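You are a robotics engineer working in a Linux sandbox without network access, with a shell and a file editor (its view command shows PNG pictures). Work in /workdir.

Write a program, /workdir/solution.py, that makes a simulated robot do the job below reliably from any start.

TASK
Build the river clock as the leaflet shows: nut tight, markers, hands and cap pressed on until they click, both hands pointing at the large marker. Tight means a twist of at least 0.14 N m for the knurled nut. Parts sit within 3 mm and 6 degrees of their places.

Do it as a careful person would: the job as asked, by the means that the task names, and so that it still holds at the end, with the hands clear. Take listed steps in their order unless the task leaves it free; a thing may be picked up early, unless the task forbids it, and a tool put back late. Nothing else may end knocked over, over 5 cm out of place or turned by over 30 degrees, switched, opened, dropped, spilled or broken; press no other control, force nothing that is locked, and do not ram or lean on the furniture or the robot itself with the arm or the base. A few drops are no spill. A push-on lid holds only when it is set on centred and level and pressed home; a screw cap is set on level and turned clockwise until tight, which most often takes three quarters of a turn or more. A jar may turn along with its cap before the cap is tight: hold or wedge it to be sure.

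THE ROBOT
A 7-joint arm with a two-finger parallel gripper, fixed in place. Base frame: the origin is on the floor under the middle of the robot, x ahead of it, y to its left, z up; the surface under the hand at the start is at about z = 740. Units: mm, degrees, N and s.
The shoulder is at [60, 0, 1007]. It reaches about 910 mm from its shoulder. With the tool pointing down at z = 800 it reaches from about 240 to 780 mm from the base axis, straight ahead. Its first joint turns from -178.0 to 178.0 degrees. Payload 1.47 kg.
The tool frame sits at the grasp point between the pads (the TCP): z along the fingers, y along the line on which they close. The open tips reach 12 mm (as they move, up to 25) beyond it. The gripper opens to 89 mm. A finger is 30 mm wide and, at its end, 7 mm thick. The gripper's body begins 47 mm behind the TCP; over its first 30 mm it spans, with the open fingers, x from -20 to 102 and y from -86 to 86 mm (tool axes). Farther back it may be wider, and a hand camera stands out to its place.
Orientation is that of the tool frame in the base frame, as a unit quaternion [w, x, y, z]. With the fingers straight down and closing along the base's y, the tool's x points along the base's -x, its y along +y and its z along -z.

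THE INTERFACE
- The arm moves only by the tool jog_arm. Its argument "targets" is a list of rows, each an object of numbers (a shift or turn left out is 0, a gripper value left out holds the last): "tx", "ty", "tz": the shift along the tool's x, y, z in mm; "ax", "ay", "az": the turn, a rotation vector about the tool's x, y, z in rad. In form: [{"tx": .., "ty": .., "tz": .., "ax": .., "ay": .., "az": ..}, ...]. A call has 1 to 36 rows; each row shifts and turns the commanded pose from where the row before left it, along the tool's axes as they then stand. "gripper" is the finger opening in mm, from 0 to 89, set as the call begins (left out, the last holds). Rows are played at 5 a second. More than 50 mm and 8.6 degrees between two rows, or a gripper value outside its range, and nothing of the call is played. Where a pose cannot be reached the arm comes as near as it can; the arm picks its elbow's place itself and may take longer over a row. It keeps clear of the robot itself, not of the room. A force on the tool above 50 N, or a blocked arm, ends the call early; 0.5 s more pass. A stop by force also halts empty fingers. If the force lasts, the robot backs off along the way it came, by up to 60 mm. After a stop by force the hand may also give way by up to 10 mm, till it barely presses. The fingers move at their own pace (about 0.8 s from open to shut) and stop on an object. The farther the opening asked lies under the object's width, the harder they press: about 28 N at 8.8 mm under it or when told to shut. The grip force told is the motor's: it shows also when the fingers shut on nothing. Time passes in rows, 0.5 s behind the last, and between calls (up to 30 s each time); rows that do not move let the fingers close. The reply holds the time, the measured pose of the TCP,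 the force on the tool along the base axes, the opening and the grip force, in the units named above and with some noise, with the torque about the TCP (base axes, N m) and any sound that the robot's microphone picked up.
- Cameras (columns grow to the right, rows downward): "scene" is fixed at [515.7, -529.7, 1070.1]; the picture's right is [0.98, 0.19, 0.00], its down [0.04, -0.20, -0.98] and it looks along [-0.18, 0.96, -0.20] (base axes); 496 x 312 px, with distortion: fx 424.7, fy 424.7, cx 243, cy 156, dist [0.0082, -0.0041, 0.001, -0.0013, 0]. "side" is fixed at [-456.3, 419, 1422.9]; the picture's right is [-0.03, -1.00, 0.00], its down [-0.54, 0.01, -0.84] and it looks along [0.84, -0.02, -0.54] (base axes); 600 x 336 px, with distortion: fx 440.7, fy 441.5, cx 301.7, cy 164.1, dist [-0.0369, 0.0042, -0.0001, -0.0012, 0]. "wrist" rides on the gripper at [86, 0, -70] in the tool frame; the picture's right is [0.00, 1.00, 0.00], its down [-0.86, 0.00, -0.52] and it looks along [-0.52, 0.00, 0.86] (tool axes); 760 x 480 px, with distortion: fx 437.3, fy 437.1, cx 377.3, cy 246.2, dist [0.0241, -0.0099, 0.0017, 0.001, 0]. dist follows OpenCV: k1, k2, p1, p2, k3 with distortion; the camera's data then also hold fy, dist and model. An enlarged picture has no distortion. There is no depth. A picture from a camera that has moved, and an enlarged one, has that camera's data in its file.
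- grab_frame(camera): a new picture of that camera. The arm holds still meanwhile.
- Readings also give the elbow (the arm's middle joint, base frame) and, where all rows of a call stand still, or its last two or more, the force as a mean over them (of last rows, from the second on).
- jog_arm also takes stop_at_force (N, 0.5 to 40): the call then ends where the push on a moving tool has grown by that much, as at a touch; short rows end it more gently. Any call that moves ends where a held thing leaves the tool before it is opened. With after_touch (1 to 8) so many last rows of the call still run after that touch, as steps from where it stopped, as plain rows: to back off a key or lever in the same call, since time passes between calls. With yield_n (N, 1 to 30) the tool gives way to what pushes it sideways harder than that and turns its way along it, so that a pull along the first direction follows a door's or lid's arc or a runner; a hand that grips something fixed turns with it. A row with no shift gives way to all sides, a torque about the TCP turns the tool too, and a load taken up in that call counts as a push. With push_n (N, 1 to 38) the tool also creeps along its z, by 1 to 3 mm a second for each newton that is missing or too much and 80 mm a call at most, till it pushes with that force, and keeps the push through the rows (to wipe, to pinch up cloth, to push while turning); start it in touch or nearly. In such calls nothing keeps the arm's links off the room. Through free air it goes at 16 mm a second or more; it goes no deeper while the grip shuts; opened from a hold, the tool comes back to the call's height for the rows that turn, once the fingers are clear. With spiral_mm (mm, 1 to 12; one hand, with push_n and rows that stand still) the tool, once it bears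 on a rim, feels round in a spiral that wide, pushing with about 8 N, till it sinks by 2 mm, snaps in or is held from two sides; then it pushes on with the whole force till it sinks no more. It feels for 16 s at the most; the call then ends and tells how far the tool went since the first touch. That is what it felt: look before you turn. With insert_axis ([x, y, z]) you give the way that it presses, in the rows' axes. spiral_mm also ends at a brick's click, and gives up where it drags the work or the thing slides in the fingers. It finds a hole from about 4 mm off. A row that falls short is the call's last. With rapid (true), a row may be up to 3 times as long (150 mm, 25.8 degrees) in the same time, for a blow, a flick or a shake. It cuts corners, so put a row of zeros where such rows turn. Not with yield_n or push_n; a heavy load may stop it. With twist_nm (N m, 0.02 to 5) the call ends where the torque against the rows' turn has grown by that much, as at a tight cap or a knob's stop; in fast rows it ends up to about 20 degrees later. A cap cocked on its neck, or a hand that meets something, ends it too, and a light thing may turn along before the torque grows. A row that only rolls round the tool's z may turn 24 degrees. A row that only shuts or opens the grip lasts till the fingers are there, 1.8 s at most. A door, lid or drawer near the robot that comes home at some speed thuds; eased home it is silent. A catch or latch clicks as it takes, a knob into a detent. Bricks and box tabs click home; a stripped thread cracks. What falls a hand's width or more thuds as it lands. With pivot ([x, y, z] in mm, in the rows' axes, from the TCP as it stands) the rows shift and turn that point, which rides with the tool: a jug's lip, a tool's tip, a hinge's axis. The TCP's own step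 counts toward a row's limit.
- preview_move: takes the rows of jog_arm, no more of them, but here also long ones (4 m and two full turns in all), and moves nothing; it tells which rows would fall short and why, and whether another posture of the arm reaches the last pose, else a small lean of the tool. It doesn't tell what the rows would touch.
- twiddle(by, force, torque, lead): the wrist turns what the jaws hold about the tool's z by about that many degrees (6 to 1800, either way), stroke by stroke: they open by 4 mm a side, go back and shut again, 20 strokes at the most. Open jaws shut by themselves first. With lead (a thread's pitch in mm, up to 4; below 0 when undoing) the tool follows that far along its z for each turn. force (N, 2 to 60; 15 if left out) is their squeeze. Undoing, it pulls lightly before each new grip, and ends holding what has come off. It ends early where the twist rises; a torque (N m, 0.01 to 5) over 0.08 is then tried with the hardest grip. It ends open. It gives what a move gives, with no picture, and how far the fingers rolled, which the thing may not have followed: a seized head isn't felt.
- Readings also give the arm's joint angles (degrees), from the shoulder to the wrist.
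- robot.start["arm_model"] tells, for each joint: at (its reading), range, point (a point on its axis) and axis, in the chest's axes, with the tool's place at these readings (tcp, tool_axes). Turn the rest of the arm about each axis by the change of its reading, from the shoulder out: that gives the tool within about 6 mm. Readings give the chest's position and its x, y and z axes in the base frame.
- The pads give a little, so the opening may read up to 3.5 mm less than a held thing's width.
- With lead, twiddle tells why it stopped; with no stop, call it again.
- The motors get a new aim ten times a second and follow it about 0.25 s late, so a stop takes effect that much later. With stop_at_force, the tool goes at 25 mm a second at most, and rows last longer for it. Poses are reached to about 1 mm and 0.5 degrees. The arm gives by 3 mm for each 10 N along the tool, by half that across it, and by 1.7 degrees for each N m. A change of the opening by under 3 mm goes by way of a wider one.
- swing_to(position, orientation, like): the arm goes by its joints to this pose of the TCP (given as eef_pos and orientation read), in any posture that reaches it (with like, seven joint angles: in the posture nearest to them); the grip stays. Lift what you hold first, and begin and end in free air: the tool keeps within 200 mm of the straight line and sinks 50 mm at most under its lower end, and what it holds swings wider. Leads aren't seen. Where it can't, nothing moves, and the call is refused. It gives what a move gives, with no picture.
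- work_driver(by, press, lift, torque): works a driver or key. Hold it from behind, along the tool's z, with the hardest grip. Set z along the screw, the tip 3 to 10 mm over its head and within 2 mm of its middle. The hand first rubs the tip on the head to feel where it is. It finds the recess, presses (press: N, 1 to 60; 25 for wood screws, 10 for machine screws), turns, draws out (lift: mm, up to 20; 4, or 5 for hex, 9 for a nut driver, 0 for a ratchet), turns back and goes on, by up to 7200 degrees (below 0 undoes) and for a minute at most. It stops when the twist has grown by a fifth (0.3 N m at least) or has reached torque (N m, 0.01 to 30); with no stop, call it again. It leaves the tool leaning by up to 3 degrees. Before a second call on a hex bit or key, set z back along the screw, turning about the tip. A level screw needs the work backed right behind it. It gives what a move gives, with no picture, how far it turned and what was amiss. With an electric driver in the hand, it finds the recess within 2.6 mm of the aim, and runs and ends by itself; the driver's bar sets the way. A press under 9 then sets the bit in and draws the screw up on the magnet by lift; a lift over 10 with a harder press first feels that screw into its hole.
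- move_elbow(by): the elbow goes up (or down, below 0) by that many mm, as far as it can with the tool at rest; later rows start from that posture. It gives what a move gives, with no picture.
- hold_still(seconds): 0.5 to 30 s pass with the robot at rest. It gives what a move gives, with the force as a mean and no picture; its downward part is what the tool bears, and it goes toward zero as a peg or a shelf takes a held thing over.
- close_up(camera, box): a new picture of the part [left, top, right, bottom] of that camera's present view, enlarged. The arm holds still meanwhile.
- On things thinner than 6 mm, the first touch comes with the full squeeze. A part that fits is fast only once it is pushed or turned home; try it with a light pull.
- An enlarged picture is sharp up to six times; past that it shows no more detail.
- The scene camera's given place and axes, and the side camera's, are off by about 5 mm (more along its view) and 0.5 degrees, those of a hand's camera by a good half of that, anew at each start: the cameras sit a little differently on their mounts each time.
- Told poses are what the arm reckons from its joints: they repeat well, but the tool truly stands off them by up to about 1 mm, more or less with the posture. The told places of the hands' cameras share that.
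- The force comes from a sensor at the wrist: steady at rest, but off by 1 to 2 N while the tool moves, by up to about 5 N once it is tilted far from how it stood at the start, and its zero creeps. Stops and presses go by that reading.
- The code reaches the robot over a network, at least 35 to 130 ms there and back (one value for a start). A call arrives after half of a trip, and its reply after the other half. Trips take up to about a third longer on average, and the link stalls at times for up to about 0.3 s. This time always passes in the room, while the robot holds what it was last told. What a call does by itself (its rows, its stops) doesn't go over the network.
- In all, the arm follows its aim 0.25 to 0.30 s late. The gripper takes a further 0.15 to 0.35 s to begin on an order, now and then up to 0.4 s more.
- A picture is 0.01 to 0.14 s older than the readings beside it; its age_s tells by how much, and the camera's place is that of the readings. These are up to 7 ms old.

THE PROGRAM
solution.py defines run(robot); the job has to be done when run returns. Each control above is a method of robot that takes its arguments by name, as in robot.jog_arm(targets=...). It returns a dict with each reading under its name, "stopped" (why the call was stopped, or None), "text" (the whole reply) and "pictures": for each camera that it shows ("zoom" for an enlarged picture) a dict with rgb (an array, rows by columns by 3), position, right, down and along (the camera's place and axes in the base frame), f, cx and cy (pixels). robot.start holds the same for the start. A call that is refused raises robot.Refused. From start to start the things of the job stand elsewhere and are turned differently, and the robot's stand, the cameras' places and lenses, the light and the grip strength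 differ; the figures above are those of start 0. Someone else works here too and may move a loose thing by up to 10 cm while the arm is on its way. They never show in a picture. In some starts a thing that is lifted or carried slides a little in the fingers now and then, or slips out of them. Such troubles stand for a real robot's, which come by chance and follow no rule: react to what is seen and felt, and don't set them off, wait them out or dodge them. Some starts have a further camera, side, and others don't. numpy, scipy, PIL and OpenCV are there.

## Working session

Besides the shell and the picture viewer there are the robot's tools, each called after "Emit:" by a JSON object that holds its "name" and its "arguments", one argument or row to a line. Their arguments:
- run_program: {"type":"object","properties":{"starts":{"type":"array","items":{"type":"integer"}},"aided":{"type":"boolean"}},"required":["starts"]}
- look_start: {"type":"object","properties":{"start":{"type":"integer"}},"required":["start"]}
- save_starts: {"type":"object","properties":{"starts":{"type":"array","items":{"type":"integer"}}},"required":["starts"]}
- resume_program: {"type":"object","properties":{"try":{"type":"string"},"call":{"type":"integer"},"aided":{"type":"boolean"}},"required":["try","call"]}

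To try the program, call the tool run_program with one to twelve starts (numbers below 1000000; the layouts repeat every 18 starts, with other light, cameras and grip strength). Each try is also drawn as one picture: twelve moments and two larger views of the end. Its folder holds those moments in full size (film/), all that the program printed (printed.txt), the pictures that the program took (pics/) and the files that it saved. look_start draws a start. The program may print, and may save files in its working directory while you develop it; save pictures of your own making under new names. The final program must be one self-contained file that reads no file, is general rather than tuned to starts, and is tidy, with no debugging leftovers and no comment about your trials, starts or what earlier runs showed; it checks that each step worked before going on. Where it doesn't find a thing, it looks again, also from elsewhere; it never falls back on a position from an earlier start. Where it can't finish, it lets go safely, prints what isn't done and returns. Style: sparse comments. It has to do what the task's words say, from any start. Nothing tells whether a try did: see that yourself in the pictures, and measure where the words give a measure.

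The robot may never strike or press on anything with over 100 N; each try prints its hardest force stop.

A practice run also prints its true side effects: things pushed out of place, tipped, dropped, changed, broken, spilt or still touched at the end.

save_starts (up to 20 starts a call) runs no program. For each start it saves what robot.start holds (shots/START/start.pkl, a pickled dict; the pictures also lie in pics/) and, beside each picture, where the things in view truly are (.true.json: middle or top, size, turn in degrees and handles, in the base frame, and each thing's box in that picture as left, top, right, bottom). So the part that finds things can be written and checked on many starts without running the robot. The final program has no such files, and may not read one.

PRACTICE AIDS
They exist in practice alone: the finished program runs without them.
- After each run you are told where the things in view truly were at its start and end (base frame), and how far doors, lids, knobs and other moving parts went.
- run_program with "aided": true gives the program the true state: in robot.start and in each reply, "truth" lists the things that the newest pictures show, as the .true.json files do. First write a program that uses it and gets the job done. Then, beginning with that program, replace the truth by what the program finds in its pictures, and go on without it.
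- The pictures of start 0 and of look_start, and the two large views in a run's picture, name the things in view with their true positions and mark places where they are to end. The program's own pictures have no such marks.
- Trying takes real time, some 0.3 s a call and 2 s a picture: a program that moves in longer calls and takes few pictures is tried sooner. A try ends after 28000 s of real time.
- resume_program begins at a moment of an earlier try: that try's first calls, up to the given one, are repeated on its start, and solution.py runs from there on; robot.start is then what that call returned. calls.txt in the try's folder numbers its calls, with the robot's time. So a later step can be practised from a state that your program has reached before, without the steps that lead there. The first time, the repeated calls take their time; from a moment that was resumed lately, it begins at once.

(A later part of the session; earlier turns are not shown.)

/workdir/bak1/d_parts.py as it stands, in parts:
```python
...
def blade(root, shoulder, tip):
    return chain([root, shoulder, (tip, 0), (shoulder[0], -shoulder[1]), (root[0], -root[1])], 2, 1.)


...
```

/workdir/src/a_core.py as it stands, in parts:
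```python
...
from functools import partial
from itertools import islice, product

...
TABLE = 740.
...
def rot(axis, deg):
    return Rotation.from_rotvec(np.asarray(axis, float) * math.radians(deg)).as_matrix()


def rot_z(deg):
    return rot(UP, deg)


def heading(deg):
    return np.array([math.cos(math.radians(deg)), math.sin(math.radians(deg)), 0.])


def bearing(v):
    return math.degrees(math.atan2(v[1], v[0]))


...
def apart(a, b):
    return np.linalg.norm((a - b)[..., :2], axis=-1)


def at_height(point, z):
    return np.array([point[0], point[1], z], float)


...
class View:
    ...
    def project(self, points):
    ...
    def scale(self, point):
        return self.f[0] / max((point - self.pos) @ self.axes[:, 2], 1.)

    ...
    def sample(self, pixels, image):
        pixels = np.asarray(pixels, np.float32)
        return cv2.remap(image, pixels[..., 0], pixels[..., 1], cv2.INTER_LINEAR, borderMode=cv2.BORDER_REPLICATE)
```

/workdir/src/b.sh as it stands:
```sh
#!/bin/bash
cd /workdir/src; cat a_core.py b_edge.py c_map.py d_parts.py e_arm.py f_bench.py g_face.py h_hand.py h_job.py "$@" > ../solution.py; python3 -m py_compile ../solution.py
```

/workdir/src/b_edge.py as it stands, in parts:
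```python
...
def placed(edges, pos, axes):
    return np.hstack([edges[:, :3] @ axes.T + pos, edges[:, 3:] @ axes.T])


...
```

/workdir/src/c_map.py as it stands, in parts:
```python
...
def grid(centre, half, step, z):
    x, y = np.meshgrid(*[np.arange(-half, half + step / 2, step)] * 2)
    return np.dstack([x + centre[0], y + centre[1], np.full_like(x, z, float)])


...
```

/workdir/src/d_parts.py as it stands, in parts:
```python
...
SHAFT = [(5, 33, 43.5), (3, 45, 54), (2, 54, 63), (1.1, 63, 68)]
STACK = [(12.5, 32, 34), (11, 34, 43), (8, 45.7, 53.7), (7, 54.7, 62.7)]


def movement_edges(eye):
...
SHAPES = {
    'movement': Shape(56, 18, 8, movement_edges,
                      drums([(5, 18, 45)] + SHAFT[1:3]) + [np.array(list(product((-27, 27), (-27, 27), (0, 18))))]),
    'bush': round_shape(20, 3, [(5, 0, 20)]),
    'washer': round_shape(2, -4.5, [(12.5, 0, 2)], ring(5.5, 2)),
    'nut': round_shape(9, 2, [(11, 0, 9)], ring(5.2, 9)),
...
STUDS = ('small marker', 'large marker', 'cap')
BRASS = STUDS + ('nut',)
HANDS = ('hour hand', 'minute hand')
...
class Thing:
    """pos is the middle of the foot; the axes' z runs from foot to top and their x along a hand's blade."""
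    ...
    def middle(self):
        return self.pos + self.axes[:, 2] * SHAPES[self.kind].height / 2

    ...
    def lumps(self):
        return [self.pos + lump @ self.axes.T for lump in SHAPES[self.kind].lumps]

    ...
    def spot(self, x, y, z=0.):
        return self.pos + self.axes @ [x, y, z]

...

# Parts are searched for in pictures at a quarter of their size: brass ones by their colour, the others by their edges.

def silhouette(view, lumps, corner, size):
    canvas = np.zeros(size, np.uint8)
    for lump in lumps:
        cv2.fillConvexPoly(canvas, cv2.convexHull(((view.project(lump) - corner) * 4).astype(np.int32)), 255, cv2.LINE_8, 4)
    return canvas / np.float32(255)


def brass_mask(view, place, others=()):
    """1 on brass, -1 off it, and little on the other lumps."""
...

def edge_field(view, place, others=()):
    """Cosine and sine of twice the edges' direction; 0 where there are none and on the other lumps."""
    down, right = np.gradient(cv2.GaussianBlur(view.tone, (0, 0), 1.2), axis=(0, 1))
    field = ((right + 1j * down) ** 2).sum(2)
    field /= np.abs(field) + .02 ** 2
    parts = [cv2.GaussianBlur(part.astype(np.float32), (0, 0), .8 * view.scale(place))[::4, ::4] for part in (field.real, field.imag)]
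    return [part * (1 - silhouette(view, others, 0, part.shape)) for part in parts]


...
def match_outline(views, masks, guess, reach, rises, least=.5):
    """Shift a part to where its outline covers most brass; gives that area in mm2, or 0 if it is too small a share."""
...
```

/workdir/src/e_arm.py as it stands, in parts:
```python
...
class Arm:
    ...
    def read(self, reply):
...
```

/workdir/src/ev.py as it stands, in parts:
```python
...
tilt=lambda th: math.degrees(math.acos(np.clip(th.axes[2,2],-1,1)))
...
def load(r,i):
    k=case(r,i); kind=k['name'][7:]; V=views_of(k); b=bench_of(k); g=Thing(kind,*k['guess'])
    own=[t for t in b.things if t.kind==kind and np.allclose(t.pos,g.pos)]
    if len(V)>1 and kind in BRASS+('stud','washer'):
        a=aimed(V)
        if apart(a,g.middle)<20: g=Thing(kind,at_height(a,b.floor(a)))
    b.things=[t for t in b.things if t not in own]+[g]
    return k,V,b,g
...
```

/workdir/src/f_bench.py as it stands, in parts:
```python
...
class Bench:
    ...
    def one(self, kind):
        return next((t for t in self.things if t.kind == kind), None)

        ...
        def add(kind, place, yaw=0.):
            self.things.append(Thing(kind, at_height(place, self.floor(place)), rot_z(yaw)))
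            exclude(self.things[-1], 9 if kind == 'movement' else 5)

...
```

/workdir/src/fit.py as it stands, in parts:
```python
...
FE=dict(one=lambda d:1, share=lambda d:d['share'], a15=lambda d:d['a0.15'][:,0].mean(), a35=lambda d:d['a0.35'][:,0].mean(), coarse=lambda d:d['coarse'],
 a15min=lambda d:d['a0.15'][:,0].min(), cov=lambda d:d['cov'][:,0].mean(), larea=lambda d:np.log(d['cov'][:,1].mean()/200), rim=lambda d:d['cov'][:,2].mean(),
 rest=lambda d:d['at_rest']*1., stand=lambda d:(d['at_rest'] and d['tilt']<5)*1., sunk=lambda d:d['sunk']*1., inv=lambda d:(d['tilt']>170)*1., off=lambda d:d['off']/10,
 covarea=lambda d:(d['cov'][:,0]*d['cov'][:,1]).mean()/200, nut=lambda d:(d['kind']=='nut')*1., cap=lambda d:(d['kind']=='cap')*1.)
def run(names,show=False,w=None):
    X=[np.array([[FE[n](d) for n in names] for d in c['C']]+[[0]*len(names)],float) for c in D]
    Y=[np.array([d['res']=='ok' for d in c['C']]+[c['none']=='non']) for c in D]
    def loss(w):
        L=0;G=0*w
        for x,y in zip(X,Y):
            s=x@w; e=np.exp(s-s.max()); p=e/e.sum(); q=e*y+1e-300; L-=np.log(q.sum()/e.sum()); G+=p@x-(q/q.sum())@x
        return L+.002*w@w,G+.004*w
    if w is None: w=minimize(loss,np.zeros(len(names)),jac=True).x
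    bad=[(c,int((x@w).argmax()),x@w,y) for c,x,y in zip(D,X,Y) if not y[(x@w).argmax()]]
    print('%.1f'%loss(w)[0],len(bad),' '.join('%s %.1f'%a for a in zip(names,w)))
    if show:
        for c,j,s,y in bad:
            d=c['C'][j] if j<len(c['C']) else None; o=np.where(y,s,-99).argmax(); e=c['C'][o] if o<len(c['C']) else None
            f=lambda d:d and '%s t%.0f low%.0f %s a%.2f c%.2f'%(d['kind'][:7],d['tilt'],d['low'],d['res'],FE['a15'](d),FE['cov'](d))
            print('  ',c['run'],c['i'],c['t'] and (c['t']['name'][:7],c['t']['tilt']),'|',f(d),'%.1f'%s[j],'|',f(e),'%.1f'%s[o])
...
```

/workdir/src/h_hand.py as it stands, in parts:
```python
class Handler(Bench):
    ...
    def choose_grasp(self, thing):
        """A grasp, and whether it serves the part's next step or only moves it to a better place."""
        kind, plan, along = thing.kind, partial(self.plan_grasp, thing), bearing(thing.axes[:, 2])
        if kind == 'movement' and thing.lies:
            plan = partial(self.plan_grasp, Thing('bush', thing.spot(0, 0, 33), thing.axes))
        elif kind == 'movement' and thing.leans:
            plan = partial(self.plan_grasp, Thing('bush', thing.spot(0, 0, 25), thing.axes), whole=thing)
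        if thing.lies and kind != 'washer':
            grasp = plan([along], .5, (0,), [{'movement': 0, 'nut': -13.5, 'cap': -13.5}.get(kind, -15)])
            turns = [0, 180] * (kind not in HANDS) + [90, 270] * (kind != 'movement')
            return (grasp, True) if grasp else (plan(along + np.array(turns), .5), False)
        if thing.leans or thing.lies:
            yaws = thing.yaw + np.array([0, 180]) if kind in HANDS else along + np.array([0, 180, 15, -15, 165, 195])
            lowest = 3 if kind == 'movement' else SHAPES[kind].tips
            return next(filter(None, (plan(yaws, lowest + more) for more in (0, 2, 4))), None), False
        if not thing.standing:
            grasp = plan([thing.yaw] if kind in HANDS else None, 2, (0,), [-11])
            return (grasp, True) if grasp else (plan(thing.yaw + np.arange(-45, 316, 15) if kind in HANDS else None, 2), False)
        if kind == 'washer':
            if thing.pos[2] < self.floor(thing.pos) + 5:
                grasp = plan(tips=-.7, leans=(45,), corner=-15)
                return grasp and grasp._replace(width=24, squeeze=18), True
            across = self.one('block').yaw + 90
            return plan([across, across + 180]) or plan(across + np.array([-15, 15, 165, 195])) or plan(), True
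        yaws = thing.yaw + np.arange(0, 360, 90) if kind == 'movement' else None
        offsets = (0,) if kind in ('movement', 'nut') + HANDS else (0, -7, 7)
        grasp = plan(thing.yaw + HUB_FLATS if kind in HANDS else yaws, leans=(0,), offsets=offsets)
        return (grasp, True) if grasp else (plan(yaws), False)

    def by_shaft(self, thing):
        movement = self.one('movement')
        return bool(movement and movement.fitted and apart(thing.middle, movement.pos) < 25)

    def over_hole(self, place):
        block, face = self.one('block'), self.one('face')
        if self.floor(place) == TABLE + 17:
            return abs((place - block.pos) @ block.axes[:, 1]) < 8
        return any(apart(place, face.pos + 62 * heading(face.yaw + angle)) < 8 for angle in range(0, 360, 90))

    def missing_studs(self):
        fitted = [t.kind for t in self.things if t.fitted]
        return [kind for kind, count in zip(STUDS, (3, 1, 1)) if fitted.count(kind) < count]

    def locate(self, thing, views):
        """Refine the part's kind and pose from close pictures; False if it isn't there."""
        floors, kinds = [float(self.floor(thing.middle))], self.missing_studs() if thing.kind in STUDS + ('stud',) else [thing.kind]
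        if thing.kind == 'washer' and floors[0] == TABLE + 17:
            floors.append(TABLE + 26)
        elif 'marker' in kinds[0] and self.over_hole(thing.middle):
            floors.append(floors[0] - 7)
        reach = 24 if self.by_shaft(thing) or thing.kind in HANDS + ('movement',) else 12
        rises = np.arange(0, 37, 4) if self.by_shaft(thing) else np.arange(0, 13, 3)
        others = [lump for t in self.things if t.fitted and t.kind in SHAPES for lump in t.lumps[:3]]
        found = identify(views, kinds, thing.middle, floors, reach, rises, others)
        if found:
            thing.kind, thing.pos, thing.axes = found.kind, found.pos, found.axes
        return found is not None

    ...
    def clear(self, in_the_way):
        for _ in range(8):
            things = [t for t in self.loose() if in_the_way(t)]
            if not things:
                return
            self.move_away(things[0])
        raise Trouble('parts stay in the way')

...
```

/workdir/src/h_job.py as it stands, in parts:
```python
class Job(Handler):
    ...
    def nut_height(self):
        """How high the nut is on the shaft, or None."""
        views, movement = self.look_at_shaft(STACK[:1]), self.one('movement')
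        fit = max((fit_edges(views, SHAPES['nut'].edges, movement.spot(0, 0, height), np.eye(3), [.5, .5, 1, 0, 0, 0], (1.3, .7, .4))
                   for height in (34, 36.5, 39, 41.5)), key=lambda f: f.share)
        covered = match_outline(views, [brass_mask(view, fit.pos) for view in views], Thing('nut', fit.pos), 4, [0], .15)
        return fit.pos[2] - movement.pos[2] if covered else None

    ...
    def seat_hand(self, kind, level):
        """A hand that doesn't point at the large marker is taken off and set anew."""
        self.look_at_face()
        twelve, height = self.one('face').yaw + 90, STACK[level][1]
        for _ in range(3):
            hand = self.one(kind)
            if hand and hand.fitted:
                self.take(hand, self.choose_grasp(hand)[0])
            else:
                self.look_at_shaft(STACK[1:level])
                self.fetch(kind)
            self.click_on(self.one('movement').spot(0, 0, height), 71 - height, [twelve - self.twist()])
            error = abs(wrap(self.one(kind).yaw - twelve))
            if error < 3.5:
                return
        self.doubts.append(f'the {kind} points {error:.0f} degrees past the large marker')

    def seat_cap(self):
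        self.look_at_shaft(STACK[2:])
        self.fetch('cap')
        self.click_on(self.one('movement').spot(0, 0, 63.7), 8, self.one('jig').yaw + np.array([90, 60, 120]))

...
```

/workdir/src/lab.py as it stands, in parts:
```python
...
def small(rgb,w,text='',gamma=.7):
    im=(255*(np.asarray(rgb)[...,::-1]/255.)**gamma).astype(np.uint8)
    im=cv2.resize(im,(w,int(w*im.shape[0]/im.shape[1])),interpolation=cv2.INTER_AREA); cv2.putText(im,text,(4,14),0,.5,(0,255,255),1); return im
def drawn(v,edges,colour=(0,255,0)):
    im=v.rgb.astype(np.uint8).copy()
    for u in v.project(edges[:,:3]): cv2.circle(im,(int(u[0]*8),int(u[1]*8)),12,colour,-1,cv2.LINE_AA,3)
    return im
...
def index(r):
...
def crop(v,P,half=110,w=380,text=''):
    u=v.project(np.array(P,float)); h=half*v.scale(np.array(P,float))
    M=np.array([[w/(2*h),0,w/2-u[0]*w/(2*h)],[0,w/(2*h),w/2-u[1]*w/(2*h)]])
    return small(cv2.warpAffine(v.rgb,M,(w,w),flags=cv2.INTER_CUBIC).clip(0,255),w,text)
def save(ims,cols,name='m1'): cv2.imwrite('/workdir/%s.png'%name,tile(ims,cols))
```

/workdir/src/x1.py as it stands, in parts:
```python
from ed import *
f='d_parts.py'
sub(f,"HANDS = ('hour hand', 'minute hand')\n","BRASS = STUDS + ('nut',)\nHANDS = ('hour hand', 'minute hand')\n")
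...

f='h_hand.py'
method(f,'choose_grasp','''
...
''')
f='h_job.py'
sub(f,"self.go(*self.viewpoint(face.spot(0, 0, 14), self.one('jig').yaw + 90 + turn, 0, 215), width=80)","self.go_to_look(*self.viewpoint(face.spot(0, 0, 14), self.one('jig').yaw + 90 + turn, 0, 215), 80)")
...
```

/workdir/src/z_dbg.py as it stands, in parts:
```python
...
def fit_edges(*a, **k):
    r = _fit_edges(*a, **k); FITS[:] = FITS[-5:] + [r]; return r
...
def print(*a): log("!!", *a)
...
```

```bash
cd /workdir/src; sed -i "s/np.log(d\['cov'\]\[:,1\].mean()\/200)/np.log(.05+d['cov'][:,1].mean()\/200)/; s/for c,j,s,y in bad:/for c,j,s,y in bad[:10]:/" fit.py; python3 - <<'EOF'
from fit import *
run(list(FE))
run(['one','a15','covarea','rest'],True)
run(['one','a15','cov','larea','rest'],True)
run(['one','a15','share','covarea','rest'])
run(['one','a15','cov','covarea','rest'])
run(['one','a15','cov','rest'])
EOF
```

```text
6.8 0 one -22.0 share 8.8 a15 5.6 a35 6.2 coarse 10.7 a15min 18.0 cov 5.9 larea 1.9 rim 1.4 rest 9.1 stand -7.0 sunk 0.2 inv -9.6 off -15.4 covarea 0.3 nut 0.1 cap -1.5
32.5 7 one -16.6 a15 17.5 covarea 11.6 rest 2.1
   052_start187 101 ('large h', 90) | None 0.0 | large m t90 low-1 ok a0.22 c0.32 -5.4
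   052_start187 168 None | cap t180 low-1 FP a0.60 c0.52 0.6 | None 0.0
   052_start185 207 ('center ', 98) | cap t180 low-1 TILT a0.39 c0.88 0.1 | cap t90 low2 ok a0.28 c0.89 -3.2
   052_start185 210 ('center ', 98) | cap t180 low-0 TILT a0.40 c0.89 0.5 | cap t90 low1 ok a0.28 c0.91 -3.0
   052_start185 213 ('center ', 98) | cap t180 low-1 TILT a0.40 c0.91 0.6 | cap t90 low2 ok a0.27 c0.92 -3.2
   052_start187 119 None | cap t180 low-0 FP a0.61 c0.48 0.5 | None 0.0
   052_start187 134 None | cap t180 low-1 FP a0.61 c0.48 0.5 | None 0.0
30.5 7 one -18.2 a15 18.8 cov 12.4 larea 7.5 rest 2.3
   052_start187 101 ('large h', 90) | None 0.0 | large m t90 low-1 ok a0.22 c0.32 -5.5
   052_start187 168 None | cap t180 low-1 FP a0.60 c0.52 0.2 | None 0.0
   052_start185 207 ('center ', 98) | cap t180 low-1 TILT a0.39 c0.88 0.7 | cap t90 low2 ok a0.28 c0.89 -2.6
   052_start185 210 ('center ', 98) | cap t180 low-0 TILT a0.40 c0.89 1.1 | cap t90 low1 ok a0.28 c0.91 -2.3
   052_start185 213 ('center ', 98) | cap t180 low-1 TILT a0.40 c0.91 1.3 | cap t90 low2 ok a0.27 c0.92 -2.5
   052_start187 119 None | cap t180 low-0 FP a0.61 c0.48 0.0 | None 0.0
   052_start187 134 None | cap t180 low-1 FP a0.61 c0.48 0.1 | None 0.0
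30.8 7 one -20.2 a15 14.2 share 9.1 covarea 10.1 rest 2.2
31.8 7 one -18.6 a15 18.5 cov 4.7 covarea 8.5 rest 2.3
35.9 7 one -20.5 a15 22.5 cov 10.9 rest 3.4
```

```bash
cd /workdir/src; python3 - <<'EOF'
from fit import *
import fit
run(['one','a15','covarea','rest','inv'],True)
run(['one','a15min','covarea','rest','inv'])
run(['one','a15','covarea','rest','stand','inv'],True)
run(['one','a15','covarea','rest','stand','inv','off'],True)
for w in ('s0.15','s0.5'):
    ranks=[];gap=[]
    for c in D:
        if c['none']!='MISS': continue
        C=sorted([d for d in c['C'] if w in d],key=lambda d:-d[w]); ok=[n for n,d in enumerate(C) if d['res']=='ok']
        ranks.append(ok[0] if ok else 20); gap.append(C[0][w]-C[ok[0]][w] if ok else 9)
    print(w,np.bincount(ranks),np.sort(gap)[-6:].round(2))
EOF
export OMP_NUM_THREADS=1 OPENBLAS_NUM_THREADS=1
(timeout 500 python3 ev.py 0 2 washer,hand,movement odd > e0.txt 2>&1 & timeout 500 python3 ev.py 1 2 washer,hand,movement odd > e1.txt 2>&1; wait); cat e0.txt e1.txt | cut -d' ' -f1 | sort | uniq -c; cat e0.txt e1.txt | grep -v '^ok\|^non' | sort -k2,3 | sed 's/_start/\//' | head -30
```

```text
24.4 7 one -15.2 a15 17.3 covarea 9.5 rest 2.9 inv -2.8
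   052_start187 101 ('large h', 90) | None 0.0 | large m t90 low-1 ok a0.22 c0.32 -4.2
   052_start187 168 None | cap t0 low-0 FP a0.53 c0.52 0.7 | None 0.0
   052_start185 207 ('center ', 98) | small m t90 low-1 KIND a0.28 c0.84 0.2 | cap t90 low2 ok a0.28 c0.89 -2.3
   052_start185 210 ('center ', 98) | small m t90 low0 KIND a0.34 c0.78 0.6 | cap t90 low1 ok a0.28 c0.91 -2.1
   052_start185 213 ('center ', 98) | small m t90 low-0 KIND a0.27 c0.84 0.1 | cap t90 low2 ok a0.27 c0.92 -2.3
   052_start187 119 None | cap t0 low1 FP a0.57 c0.48 1.0 | None 0.0
   052_start187 134 None | cap t0 low1 FP a0.53 c0.48 0.3 | None 0.0
24.3 8 one -14.6 a15min 17.0 covarea 9.9 rest 3.0 inv -2.8
18.8 4 one -19.1 a15 26.8 covarea 5.5 rest 7.5 stand -6.0 inv -8.1
   052_start187 101 ('large h', 90) | None 0.0 | large m t90 low-1 ok a0.22 c0.32 -3.2
   052_start185 207 ('center ', 98) | small m t90 low-1 KIND a0.28 c0.84 0.3 | cap t90 low2 ok a0.28 c0.89 -1.1
   052_start185 210 ('center ', 98) | small m t90 low0 KIND a0.34 c0.78 1.5 | cap t90 low1 ok a0.28 c0.91 -1.1
   052_start185 213 ('center ', 98) | small m t90 low-0 KIND a0.27 c0.84 0.1 | cap t90 low2 ok a0.27 c0.92 -1.3
13.3 5 one -16.7 a15 27.7 covarea 7.7 rest 7.4 stand -5.6 inv -8.7 off -10.9
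   052_start187 101 ('large h', 90) | None 0.0 | large m t90 low-1 ok a0.22 c0.32 -0.3
   052_start187 173 None | large m t90 low-0 FP a0.27 c0.38 0.2 | None 0.0
   052_start185 207 ('center ', 98) | None 0.0 | cap t90 low2 ok a0.28 c0.89 -0.4
   052_start185 210 ('center ', 98) | small m t90 low0 KIND a0.34 c0.78 0.2 | cap t90 low1 ok a0.28 c0.91 -1.3
   052_start185 213 ('center ', 98) | None 0.0 | cap t90 low2 ok a0.27 c0.92 -0.9
s0.15 [160  15  10   0  10   3] [0.15 0.17 0.18 0.18 0.18 0.19]
s0.5 [152  17  12  14   2   1] [0.14 0.14 0.16 0.17 0.17 0.35]
     17 MISS
      1 TILT
     11 non
     58 ok
MISS 043/1 5 ('clock m', 8, 752.0) | False 4s
TILT 052/182 22 ('washer', 0, 784.0) | washer t7 z781.5 1s
MISS 052/185 164 ('hour ha', 0, 798.0) | False 8s
MISS 052/185 166 ('hour ha', 0, 798.0) | False 8s
MISS 052/185 170 ('hour ha', 0, 798.0) | False 8s
MISS 052/185 174 ('hour ha', 0, 798.0) | False 8s
MISS 052/185 177 ('hour ha', 0, 798.0) | False 8s
MISS 052/185 180 ('hour ha', 0, 798.0) | False 8s
MISS 052/185 184 ('hour ha', 0, 798.0) | False 8s
MISS 052/190 101 ('hour ha', 0, 798.0) | False 8s
MISS 052/190 80 ('hour ha', 0, 798.0) | False 8s
MISS 052/190 82 ('hour ha', 0, 798.0) | False 8s
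MISS 052/190 84 ('hour ha', 0, 798.0) | False 8s
MISS 052/190 90 ('hour ha', 0, 798.0) | False 8s
MISS 052/190 92 ('hour ha', 0, 798.0) | False 8s
MISS 052/190 94 ('hour ha', 0, 798.0) | False 9s
MISS 052/190 97 ('hour ha', 0, 798.0) | False 8s
MISS 052/190 99 ('hour ha', 0, 798.0) | False 7s
```

```bash
cd /workdir/src; python3 - <<'EOF'
from ev import *
ims=[]
for a in ('052/185/207','052/185/46'):
    r,s,i=a.split('/'); k,V,b,g=load(r+'_start'+s,int(i))
    t=[t for t in k['truth'] if t['name']=='center cap'][0]; print(t)
    for v in V: ims.append(crop(v,t['centre'],10,380,a))
save(ims,4)
EOF
```

```text
{'name': 'center cap', 'centre': [234.0, 529.0, 746.0], 'size': [12.0, 12.0, 10.0], 'yaw': -69.0, 'tilt': 98, 'foot_top_z': [738.0, 755.0]}
{'name': 'center cap', 'centre': [491.0, 272.0, 745.0], 'size': [12.0, 12.0, 10.0], 'yaw': -123.0, 'tilt': 0, 'foot_top_z': [740.0, 749.0]}
```

View /workdir/m1.png

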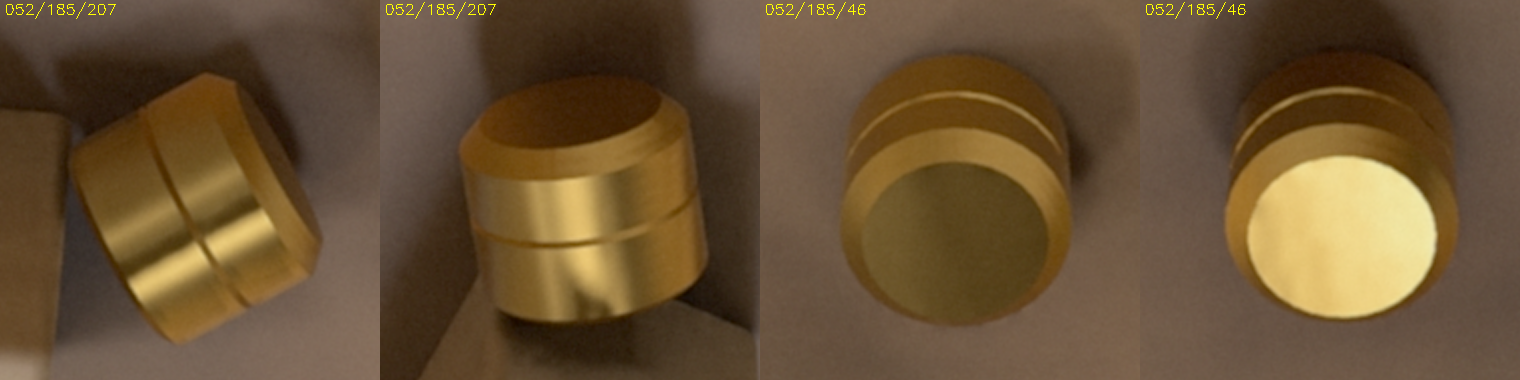

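```bash
cd /workdir/src; python3 - <<'EOF'
s=open('d_parts.py').read()
a=s.index("# Parts are searched for in pictures at a quarter")
b=s.index("def silhouette(")
s=s[:a]+"# Parts are searched for in pictures at a quarter of their size: by their edges, brass ones by their colour as well.\n\n"+s[b:]
a=s.index("def edge_field(")
s=s[:a]+'''def edge_field(view, place, others=(), blur=.8):
    """Cosine and sine of twice the edges' direction; 0 where there are none and on the other lumps."""
    down, right = np.gradient(cv2.GaussianBlur(view.tone, (0, 0), 1.2), axis=(0, 1))
    field = ((right + 1j * down) ** 2).sum(2)
    field /= np.abs(field) + .02 ** 2
    parts = [cv2.GaussianBlur(part.astype(np.float32), (0, 0), blur * view.scale(place))[::4, ::4] for part in (field.real, field.imag)]
    return [part * (1 - silhouette(view, others, 0, part.shape)) for part in parts]


def edge_marks(view, thing):
    """Places on the part's edges in the small picture, and the field that is due there."""
    edges = placed(SHAPES[thing.kind].edges((view.pos - thing.pos) @ thing.axes), thing.pos, thing.axes)
    pixels = view.project(edges[:, :3])
    along = np.angle((view.project(edges[:, :3] + .2 * edges[:, 3:]) - pixels) @ [1, 1j])
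    return pixels / 4, -np.array([np.cos(2 * along), np.sin(2 * along)]) / len(pixels)


def agreement(view, field, thing):
    cells, due = edge_marks(view, thing)
    return sum(view.sample(cells[None], part)[0] @ weights for part, weights in zip(field, due))


def brass_area(view, mask, thing):
    """How many mm2 more of the part's outline lie on brass than off it."""
    return (silhouette(view, thing.lumps, 0, mask.shape) * mask).sum() * 16 / view.scale(thing.middle) ** 2


def response(view, field, mask, guess):
    """How well the part fits with its middle at each place of the small picture."""
    anchor, (cells, due) = view.project(guess.middle), edge_marks(view, guess)
    cells = np.rint(cells - anchor / 4).astype(int)
    half = int(np.abs(cells).max()) + 2
    kernels = list(np.zeros((2, 2 * half + 1, 2 * half + 1), np.float32))
    for kernel, weights in zip(kernels, due):
        np.add.at(kernel, tuple(cells.T[::-1] + half), weights)
    if mask is not None:
        outline = silhouette(view, guess.lumps, anchor - 4 * half, kernels[0].shape)
        kernels.append(.15 * outline / outline.sum())
    return sum(cv2.filter2D(image, -1, kernel, borderType=cv2.BORDER_CONSTANT) for image, kernel in zip([*field, mask], kernels))


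def match(views, fields, masks, guess, reach, rises):
    """Shift a part to where it fits the pictures best; gives how well it does."""
    places = np.vstack([grid(guess.middle, reach, reach / 24, guess.middle[2] + rise) for rise in rises])
    score = np.mean([view.sample(view.project(places) / 4, response(view, field, mask, guess))
                     for view, field, mask in zip_longest(views, fields, masks)], 0)
    guess.pos = guess.pos + places[np.unravel_index(score.argmax(), score.shape)] - guess.middle
    return float(score.max())


def blade_turned(views, hand, rises):
    """The hand's axes, turned about its hub to where the pictures show the blade."""
    fields = [edge_field(view, hand.pos) for view in views]
    return max((hand.axes @ rot_z(turn) for turn in range(-90, 91, 2)),
               key=lambda axes: match(views, fields, [], Thing(hand.kind, hand.pos, axes), 1., rises))


def attitudes(kind):
    """Groups of the ways that such a part may be turned, each with whether it rests like that on a level floor."""
    def turns(tilts, step, spins=(0,)):
        return [rot_z(yaw) @ rot([0, 1, 0], tilt) @ rot_z(spin) for tilt in tilts for yaw in range(0, 360, step) for spin in spins]

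    if kind in HANDS:
        return [(turns([0], 5), True), (turns([180], 5), True), (turns([90], 8, (-80, 80)), False), (turns([30, 42], 8), False),
                (turns([20], 45, range(0, 360, 10)), False), (turns([160], 90, range(0, 360, 10)), False)]
    if kind == 'movement':
        return [(turns([0], 360, range(0, 90, 5)), True), (turns([14], 45, range(0, 90, 10)), False),
                (turns([30], 45, range(0, 90, 10)), False), (turns([90, 106], 10), False)]
    groups = [(turns([0], 360), True), (turns([22, 42], 30), False), (turns([60, 75], 20), False)]
    if kind != 'washer':
        groups.append((turns([90, 71] if kind == 'large marker' else [90], 15), True))
    if kind in STUDS:
        groups.append((turns([180], 360), True))
    return groups


def resting(kind, axes, place, floor):
    thing = Thing(kind, np.zeros(3), axes)
    thing.pos = at_height(place, floor + thing.depth) - thing.middle
    return thing


def refine(views, thing, at_rest):
    """Fit the part to the edges in the pictures; gives the share of them that is found."""
    shape = SHAPES[thing.kind]
    wide = min(1, shape.width / 20) if thing.kind in BRASS else 1
    sway, spin = 3 * thing.lies, 6 * (thing.lies or thing.kind in HANDS + ('movement',))
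    spread = [2, 2, .7, sway, sway, spin] if at_rest else [3, 3, 3, 8, 8, 6]
    for reaches in [(4 * wide, 2.5 * wide, 1.2)] * (not at_rest) + [(2.5 * wide, 1.2, .6, .4)]:
        thing.pos, thing.axes, share = fit_edges(views, shape.edges, thing.pos, thing.axes, spread, reaches)
    if thing.standing:
        thing.axes = rot_z(thing.yaw)
    return share


def identify(views, floors, place, reach, rises, others):
    """The part near the place, or None. It stands on one of its kind's floors, or lies or leans by these rises over the first."""
    masks = [brass_mask(view, place, others) for view in views if set(floors) <= set(BRASS)]
    fields, sharp = ([edge_field(view, place, others, blur) for view in views] for blur in (.8, .25))
    matches = []
    for kind, levels in floors.items():
        for group, at_rest in attitudes(kind):
            for floor in levels if group[0][2, 2] == 1 else levels[:1]:
                guesses = [resting(kind, axes, place, floor) for axes in group]
                scored = [(match(views, fields, masks, g, reach, [0] if at_rest else rises), g, at_rest) for g in guesses]
                matches += sorted(scored, key=lambda m: -m[0])[:1 if group[0][2, 2] == 1 else 2]

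    def merit(thing, at_rest):
        share = refine(views, thing, at_rest)
        if not masks:
            least = .48 if thing.kind == 'movement' else .56 if at_rest else .75
            return (share + at_rest * (.07 + .05 * thing.standing)) * (share > least)
        fit = np.mean([agreement(view, field, thing) + brass_area(view, mask, thing) / 1000
                       for view, field, mask in zip(views, sharp, masks)])
        return fit + at_rest * (.22 * thing.lies + .05 * thing.standing) - .66

    matches = sorted(matches, key=lambda m: -m[0] * (1 + .15 * m[2]))[:12 if masks else 8]
    best, found = max(((merit(thing, at_rest), thing) for _, thing, at_rest in matches), key=lambda m: m[0])
    return found if best > 0 else None
'''
open('d_parts.py','w').write(s)
s=open('a_core.py').read().replace("import islice, product","import islice, product, zip_longest"); open('a_core.py','w').write(s)
s=open('h_hand.py').read()
a=s.index("    def locate("); b=s.index("        if found:")
s=s[:a]+'''    def floors(self, kind, thing):
        """The heights at which such a part may stand where the thing is."""
        floor = float(self.floor(thing.middle))
        if kind == 'washer' and floor == TABLE + 17:
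            return [floor, TABLE + 26]
        if 'marker' in kind and self.over_hole(thing.middle):
            return [floor, floor - 7]
        if kind in SEATS and self.by_shaft(thing):
            return [floor, *(self.one('movement').pos[2] + SEATS[kind] + more for more in (.5, 3, 8))]
        return [floor]

    def locate(self, thing, views):
        """Refine the part's kind and pose from close pictures; False if it isn't there."""
        kinds = self.missing_studs() if thing.kind in STUDS + ('stud',) else [thing.kind]
        reach = 24 if self.by_shaft(thing) or thing.kind in HANDS + ('movement',) else 12
        rises = np.arange(0, 37, 4) if self.by_shaft(thing) else np.arange(-6 * self.over_hole(thing.middle), 13, 3)
        others = [lump for t in self.things if t.fitted and t.kind in SHAPES for lump in t.lumps[:3]]
        found = identify(views, {kind: self.floors(kind, thing) for kind in kinds}, thing.middle, reach, rises, others)
'''+s[b:]
s=s.replace("grasp._replace(width=24, squeeze=18)","grasp._replace(pos=grasp.pos + 1.5 * heading(grasp.yaw), width=24, squeeze=19.5)")
open('h_hand.py','w').write(s)
s=open('d_parts.py').read()
s=s.replace("(7, 54.7, 62.7)]\n","(7, 54.7, 62.7)]\nSEATS = {'hour hand': 45.7, 'minute hand': 54.7, 'cap': 63.7}\n"); open('d_parts.py','w').write(s)
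s=open('h_job.py').read()
s=s.replace("""        covered = match_outline(views, [brass_mask(view, fit.pos) for view in views], Thing('nut', fit.pos), 4, [0], .15)
        return fit.pos[2] - movement.pos[2] if covered else None""","""        area = np.mean([brass_area(view, brass_mask(view, fit.pos), Thing('nut', fit.pos)) for view in views])
        return fit.pos[2] - movement.pos[2] if area > 60 else None""")
s=s.replace("self.one('face').yaw + 90, STACK[level][1]","self.one('face').yaw + 90, SEATS[kind]").replace("spot(0, 0, 63.7)","spot(0, 0, SEATS['cap'])")
open('h_job.py','w').write(s)
EOF
grep -n "match_outline\|match_edges\|shift_to_best\|blade_turned" [a-h]_*.py
export OMP_NUM_THREADS=1 OPENBLAS_NUM_THREADS=1
(timeout 570 python3 ev.py 0 2 marker,cap,nut,stud odd > e0.txt 2>&1 & timeout 570 python3 ev.py 1 2 marker,cap,nut,stud odd > e1.txt 2>&1; wait); cat e0.txt e1.txt | cut -d' ' -f1 | sort | uniq -c; cat e0.txt e1.txt | grep -v '^ok\|^non' | sort -k2,3 | sed 's/_start/\//' | head -30
```

```text
d_parts.py:270:def blade_turned(views, hand, rises):
h_hand.py:135:        turns = [axes, blade_turned([view], Thing(held.kind, pos, axes), [0, -2, -4])] if is_hand else [axes]
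h_job.py:291:            axes = blade_turned(views, part, [0]) if is_hand else part.axes
      3 KIND
      1 MISS
     63 non
    123 ok
KIND 052/185 207 ('center ', 98, 738.0) | small m t93 z739.9 4s
KIND 052/185 210 ('center ', 98, 738.0) | small m t93 z740.2 4s
KIND 052/185 213 ('center ', 98, 738.0) | small m t97 z740.0 4s
MISS 052/187 101 ('large h', 90, 749.0) | False 5s
```

```bash
cd /workdir/src; cat > ev3.py <<'EOF'
from ev import *
G=identify.__globals__; _r=G['refine']; LOG=[]
def rf(views,thing,at_rest):
    p0=thing.middle.copy(); s=_r(views,thing,at_rest); LOG.append((thing,s,at_rest,p0)); return s
G['refine']=rf
ims=[]
for a in sys.argv[1:]:
    r,s,i=a.split('/'); k,V,b,g=load(r+'_start'+s,int(i)); p=g.middle; LOG.clear(); f=b.locate(g,V); print(a,f,[ (t['name'],t['centre'],t['tilt']) for t in k['truth'] if apart(np.array(t['centre']),p)<30])
    sharp=[edge_field(v,p,(),.25) for v in V]; M=[brass_mask(v,p) for v in V]
    for th,s,rest,p0 in LOG:
        print('  ',th.kind,'t%.0f dir%.0f'%(tilt(th),bearing(th.axes[:,2]) if tilt(th)>5 else th.yaw),th.middle,'R'*rest,'sh%.2f ag%.2f ar%.0f'%(s,np.mean([agreement(v,f,th) for v,f in zip(V,sharp)]),np.mean([brass_area(v,m,th) for v,m in zip(V,M)])))
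        if th.kind==sys.argv[0] or (th.kind=='cap' and th.lies) or th.pos is g.pos:
            for v in V:
                im=drawn(v,placed(SHAPES[th.kind].edges((v.pos-th.pos)@th.axes),th.pos,th.axes)); h=im.shape[0]; x=(im.shape[1]-h)//2
                ims.append(small(im[h//6:-h//6,x+h//6:x+h-h//6],300,a))
save(ims[:12],6)
EOF
python3 ev3.py 052/185/207
```

```text
052/185/207 True [('center cap', [234.0, 529.0, 746.0], 98)]
   cap t180 dir0 [233.7 528.  743.9] R sh0.72 ag0.37 ar134
   cap t0 dir0 [233.7 528.1 745. ] R sh0.69 ag0.31 ar132
   cap t95 dir121 [233.7 530.  747.8] R sh0.62 ag0.26 ar108
   cap t93 dir-45 [234.8 527.1 745.3] R sh0.63 ag0.30 ar111
   cap t33 dir104 [234.  528.1 746.6]  sh0.71 ag0.31 ar125
   cap t28 dir106 [234.1 528.4 746.7]  sh0.68 ag0.29 ar124
   small marker t180 dir0 [233.7 528.2 748.3] R sh0.71 ag0.29 ar130
   cap t59 dir121 [234.  528.9 747.5]  sh0.65 ag0.34 ar120
   cap t71 dir122 [234.4 529.3 747.7]  sh0.62 ag0.31 ar113
   small marker t94 dir32 [231.7 527.2 746.3] R sh0.63 ag0.27 ar154
   small marker t93 dir43 [232.1 526.2 746.3] R sh0.65 ag0.32 ar146
   small marker t0 dir0 [233.1 531.4 747.6] R sh0.64 ag0.26 ar111
```

View /workdir/m1.png

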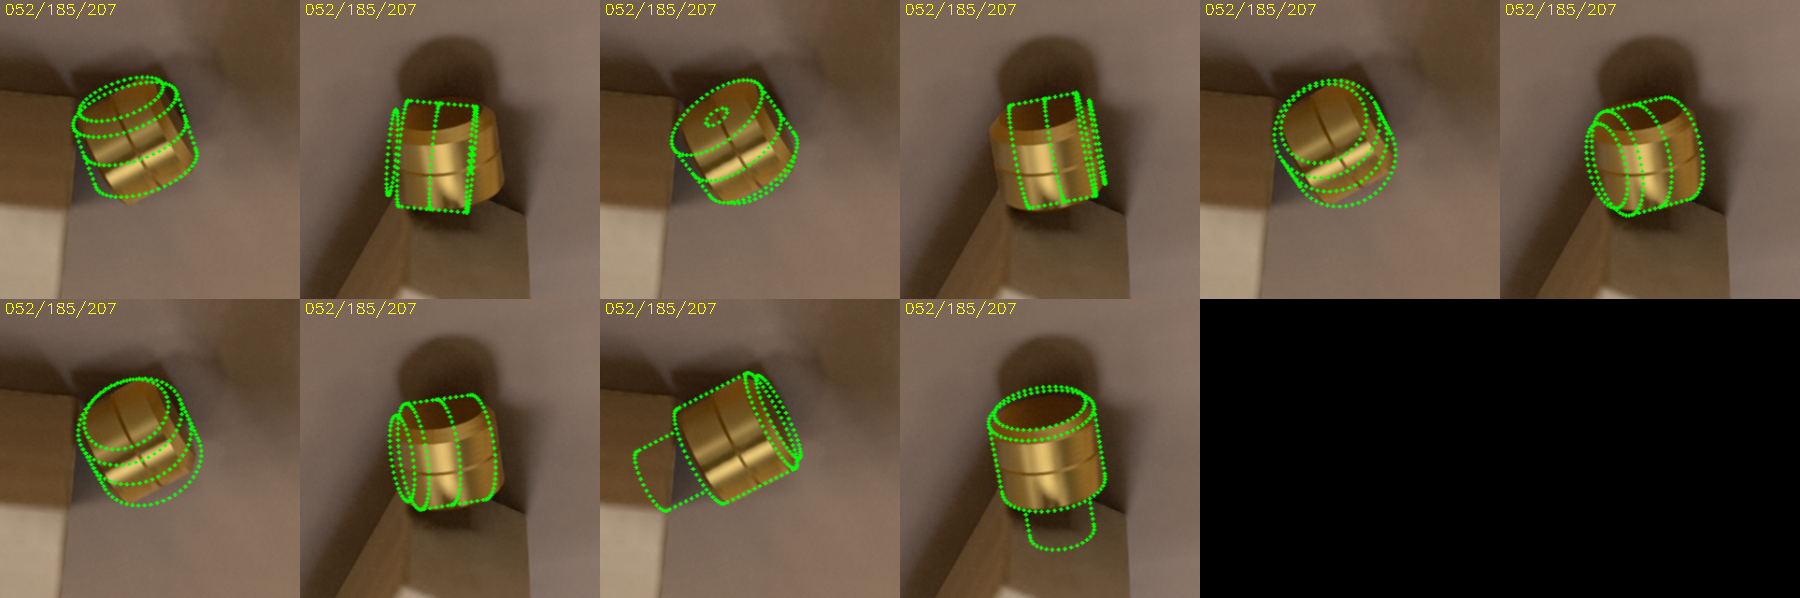

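```bash
cd /workdir/src; python3 - <<'EOF'
s=open('d_parts.py').read()
s=s.replace("""        groups.append((turns([90, 71] if kind == 'large marker' else [90], 15), True))
""","""        lying = turns([90, 71] if kind == 'large marker' else [90], 15)
        groups += [(part, True) for part in np.split(np.array(lying), 4)]
""")
s=s.replace("[:1 if group[0][2, 2] == 1 else 2]","[:1 if at_rest or masks else 2]").replace("for blur in (.8, .25))","for blur in (.55 if masks else .8, .25))").replace("[:12 if masks else 8]","[:14 if masks else 8]")
open('d_parts.py','w').write(s)
EOF
python3 ev3.py 052/185/207 | cut -c1-100
export OMP_NUM_THREADS=1 OPENBLAS_NUM_THREADS=1
nohup python3 ev.py 0 2 marker,cap,nut,stud all > e0.txt 2>&1 &
nohup python3 ev.py 1 2 marker,cap,nut,stud all > e1.txt 2>&1 &
```

```text
052/185/207 True [('center cap', [234.0, 529.0, 746.0], 98)]
   cap t180 dir0 [233.7 528.  743.9] R sh0.71 ag0.37 ar135
   cap t0 dir0 [233.7 528.1 745. ] R sh0.69 ag0.31 ar132
   cap t95 dir121 [233.7 530.  747.8] R sh0.62 ag0.26 ar108
   cap t98 dir42 [234.8 528.8 746.7] R sh0.92 ag0.45 ar123
   cap t93 dir-45 [234.8 527.1 745.3] R sh0.63 ag0.30 ar111
   cap t33 dir104 [234.  528.1 746.6]  sh0.71 ag0.31 ar125
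   cap t59 dir121 [234.  528.9 747.5]  sh0.65 ag0.34 ar120
   small marker t180 dir0 [233.7 528.1 748.3] R sh0.71 ag0.29 ar130
   cap t84 dir-138 [234.  528.1 746.8] R sh0.75 ag0.36 ar125
   small marker t93 dir43 [232.1 526.2 746.3] R sh0.65 ag0.32 ar146
   small marker t83 dir-137 [236.9 530.8 746.3] R sh0.67 ag0.31 ar122
   small marker t0 dir0 [232.8 532.2 748.1] R sh0.65 ag0.26 ar102
   small marker t92 dir106 [233.4 527.  745.7] R sh0.58 ag0.25 ar114
   small marker t77 dir-140 [236.8 530.4 745.9]  sh0.71 ag0.32 ar127
```

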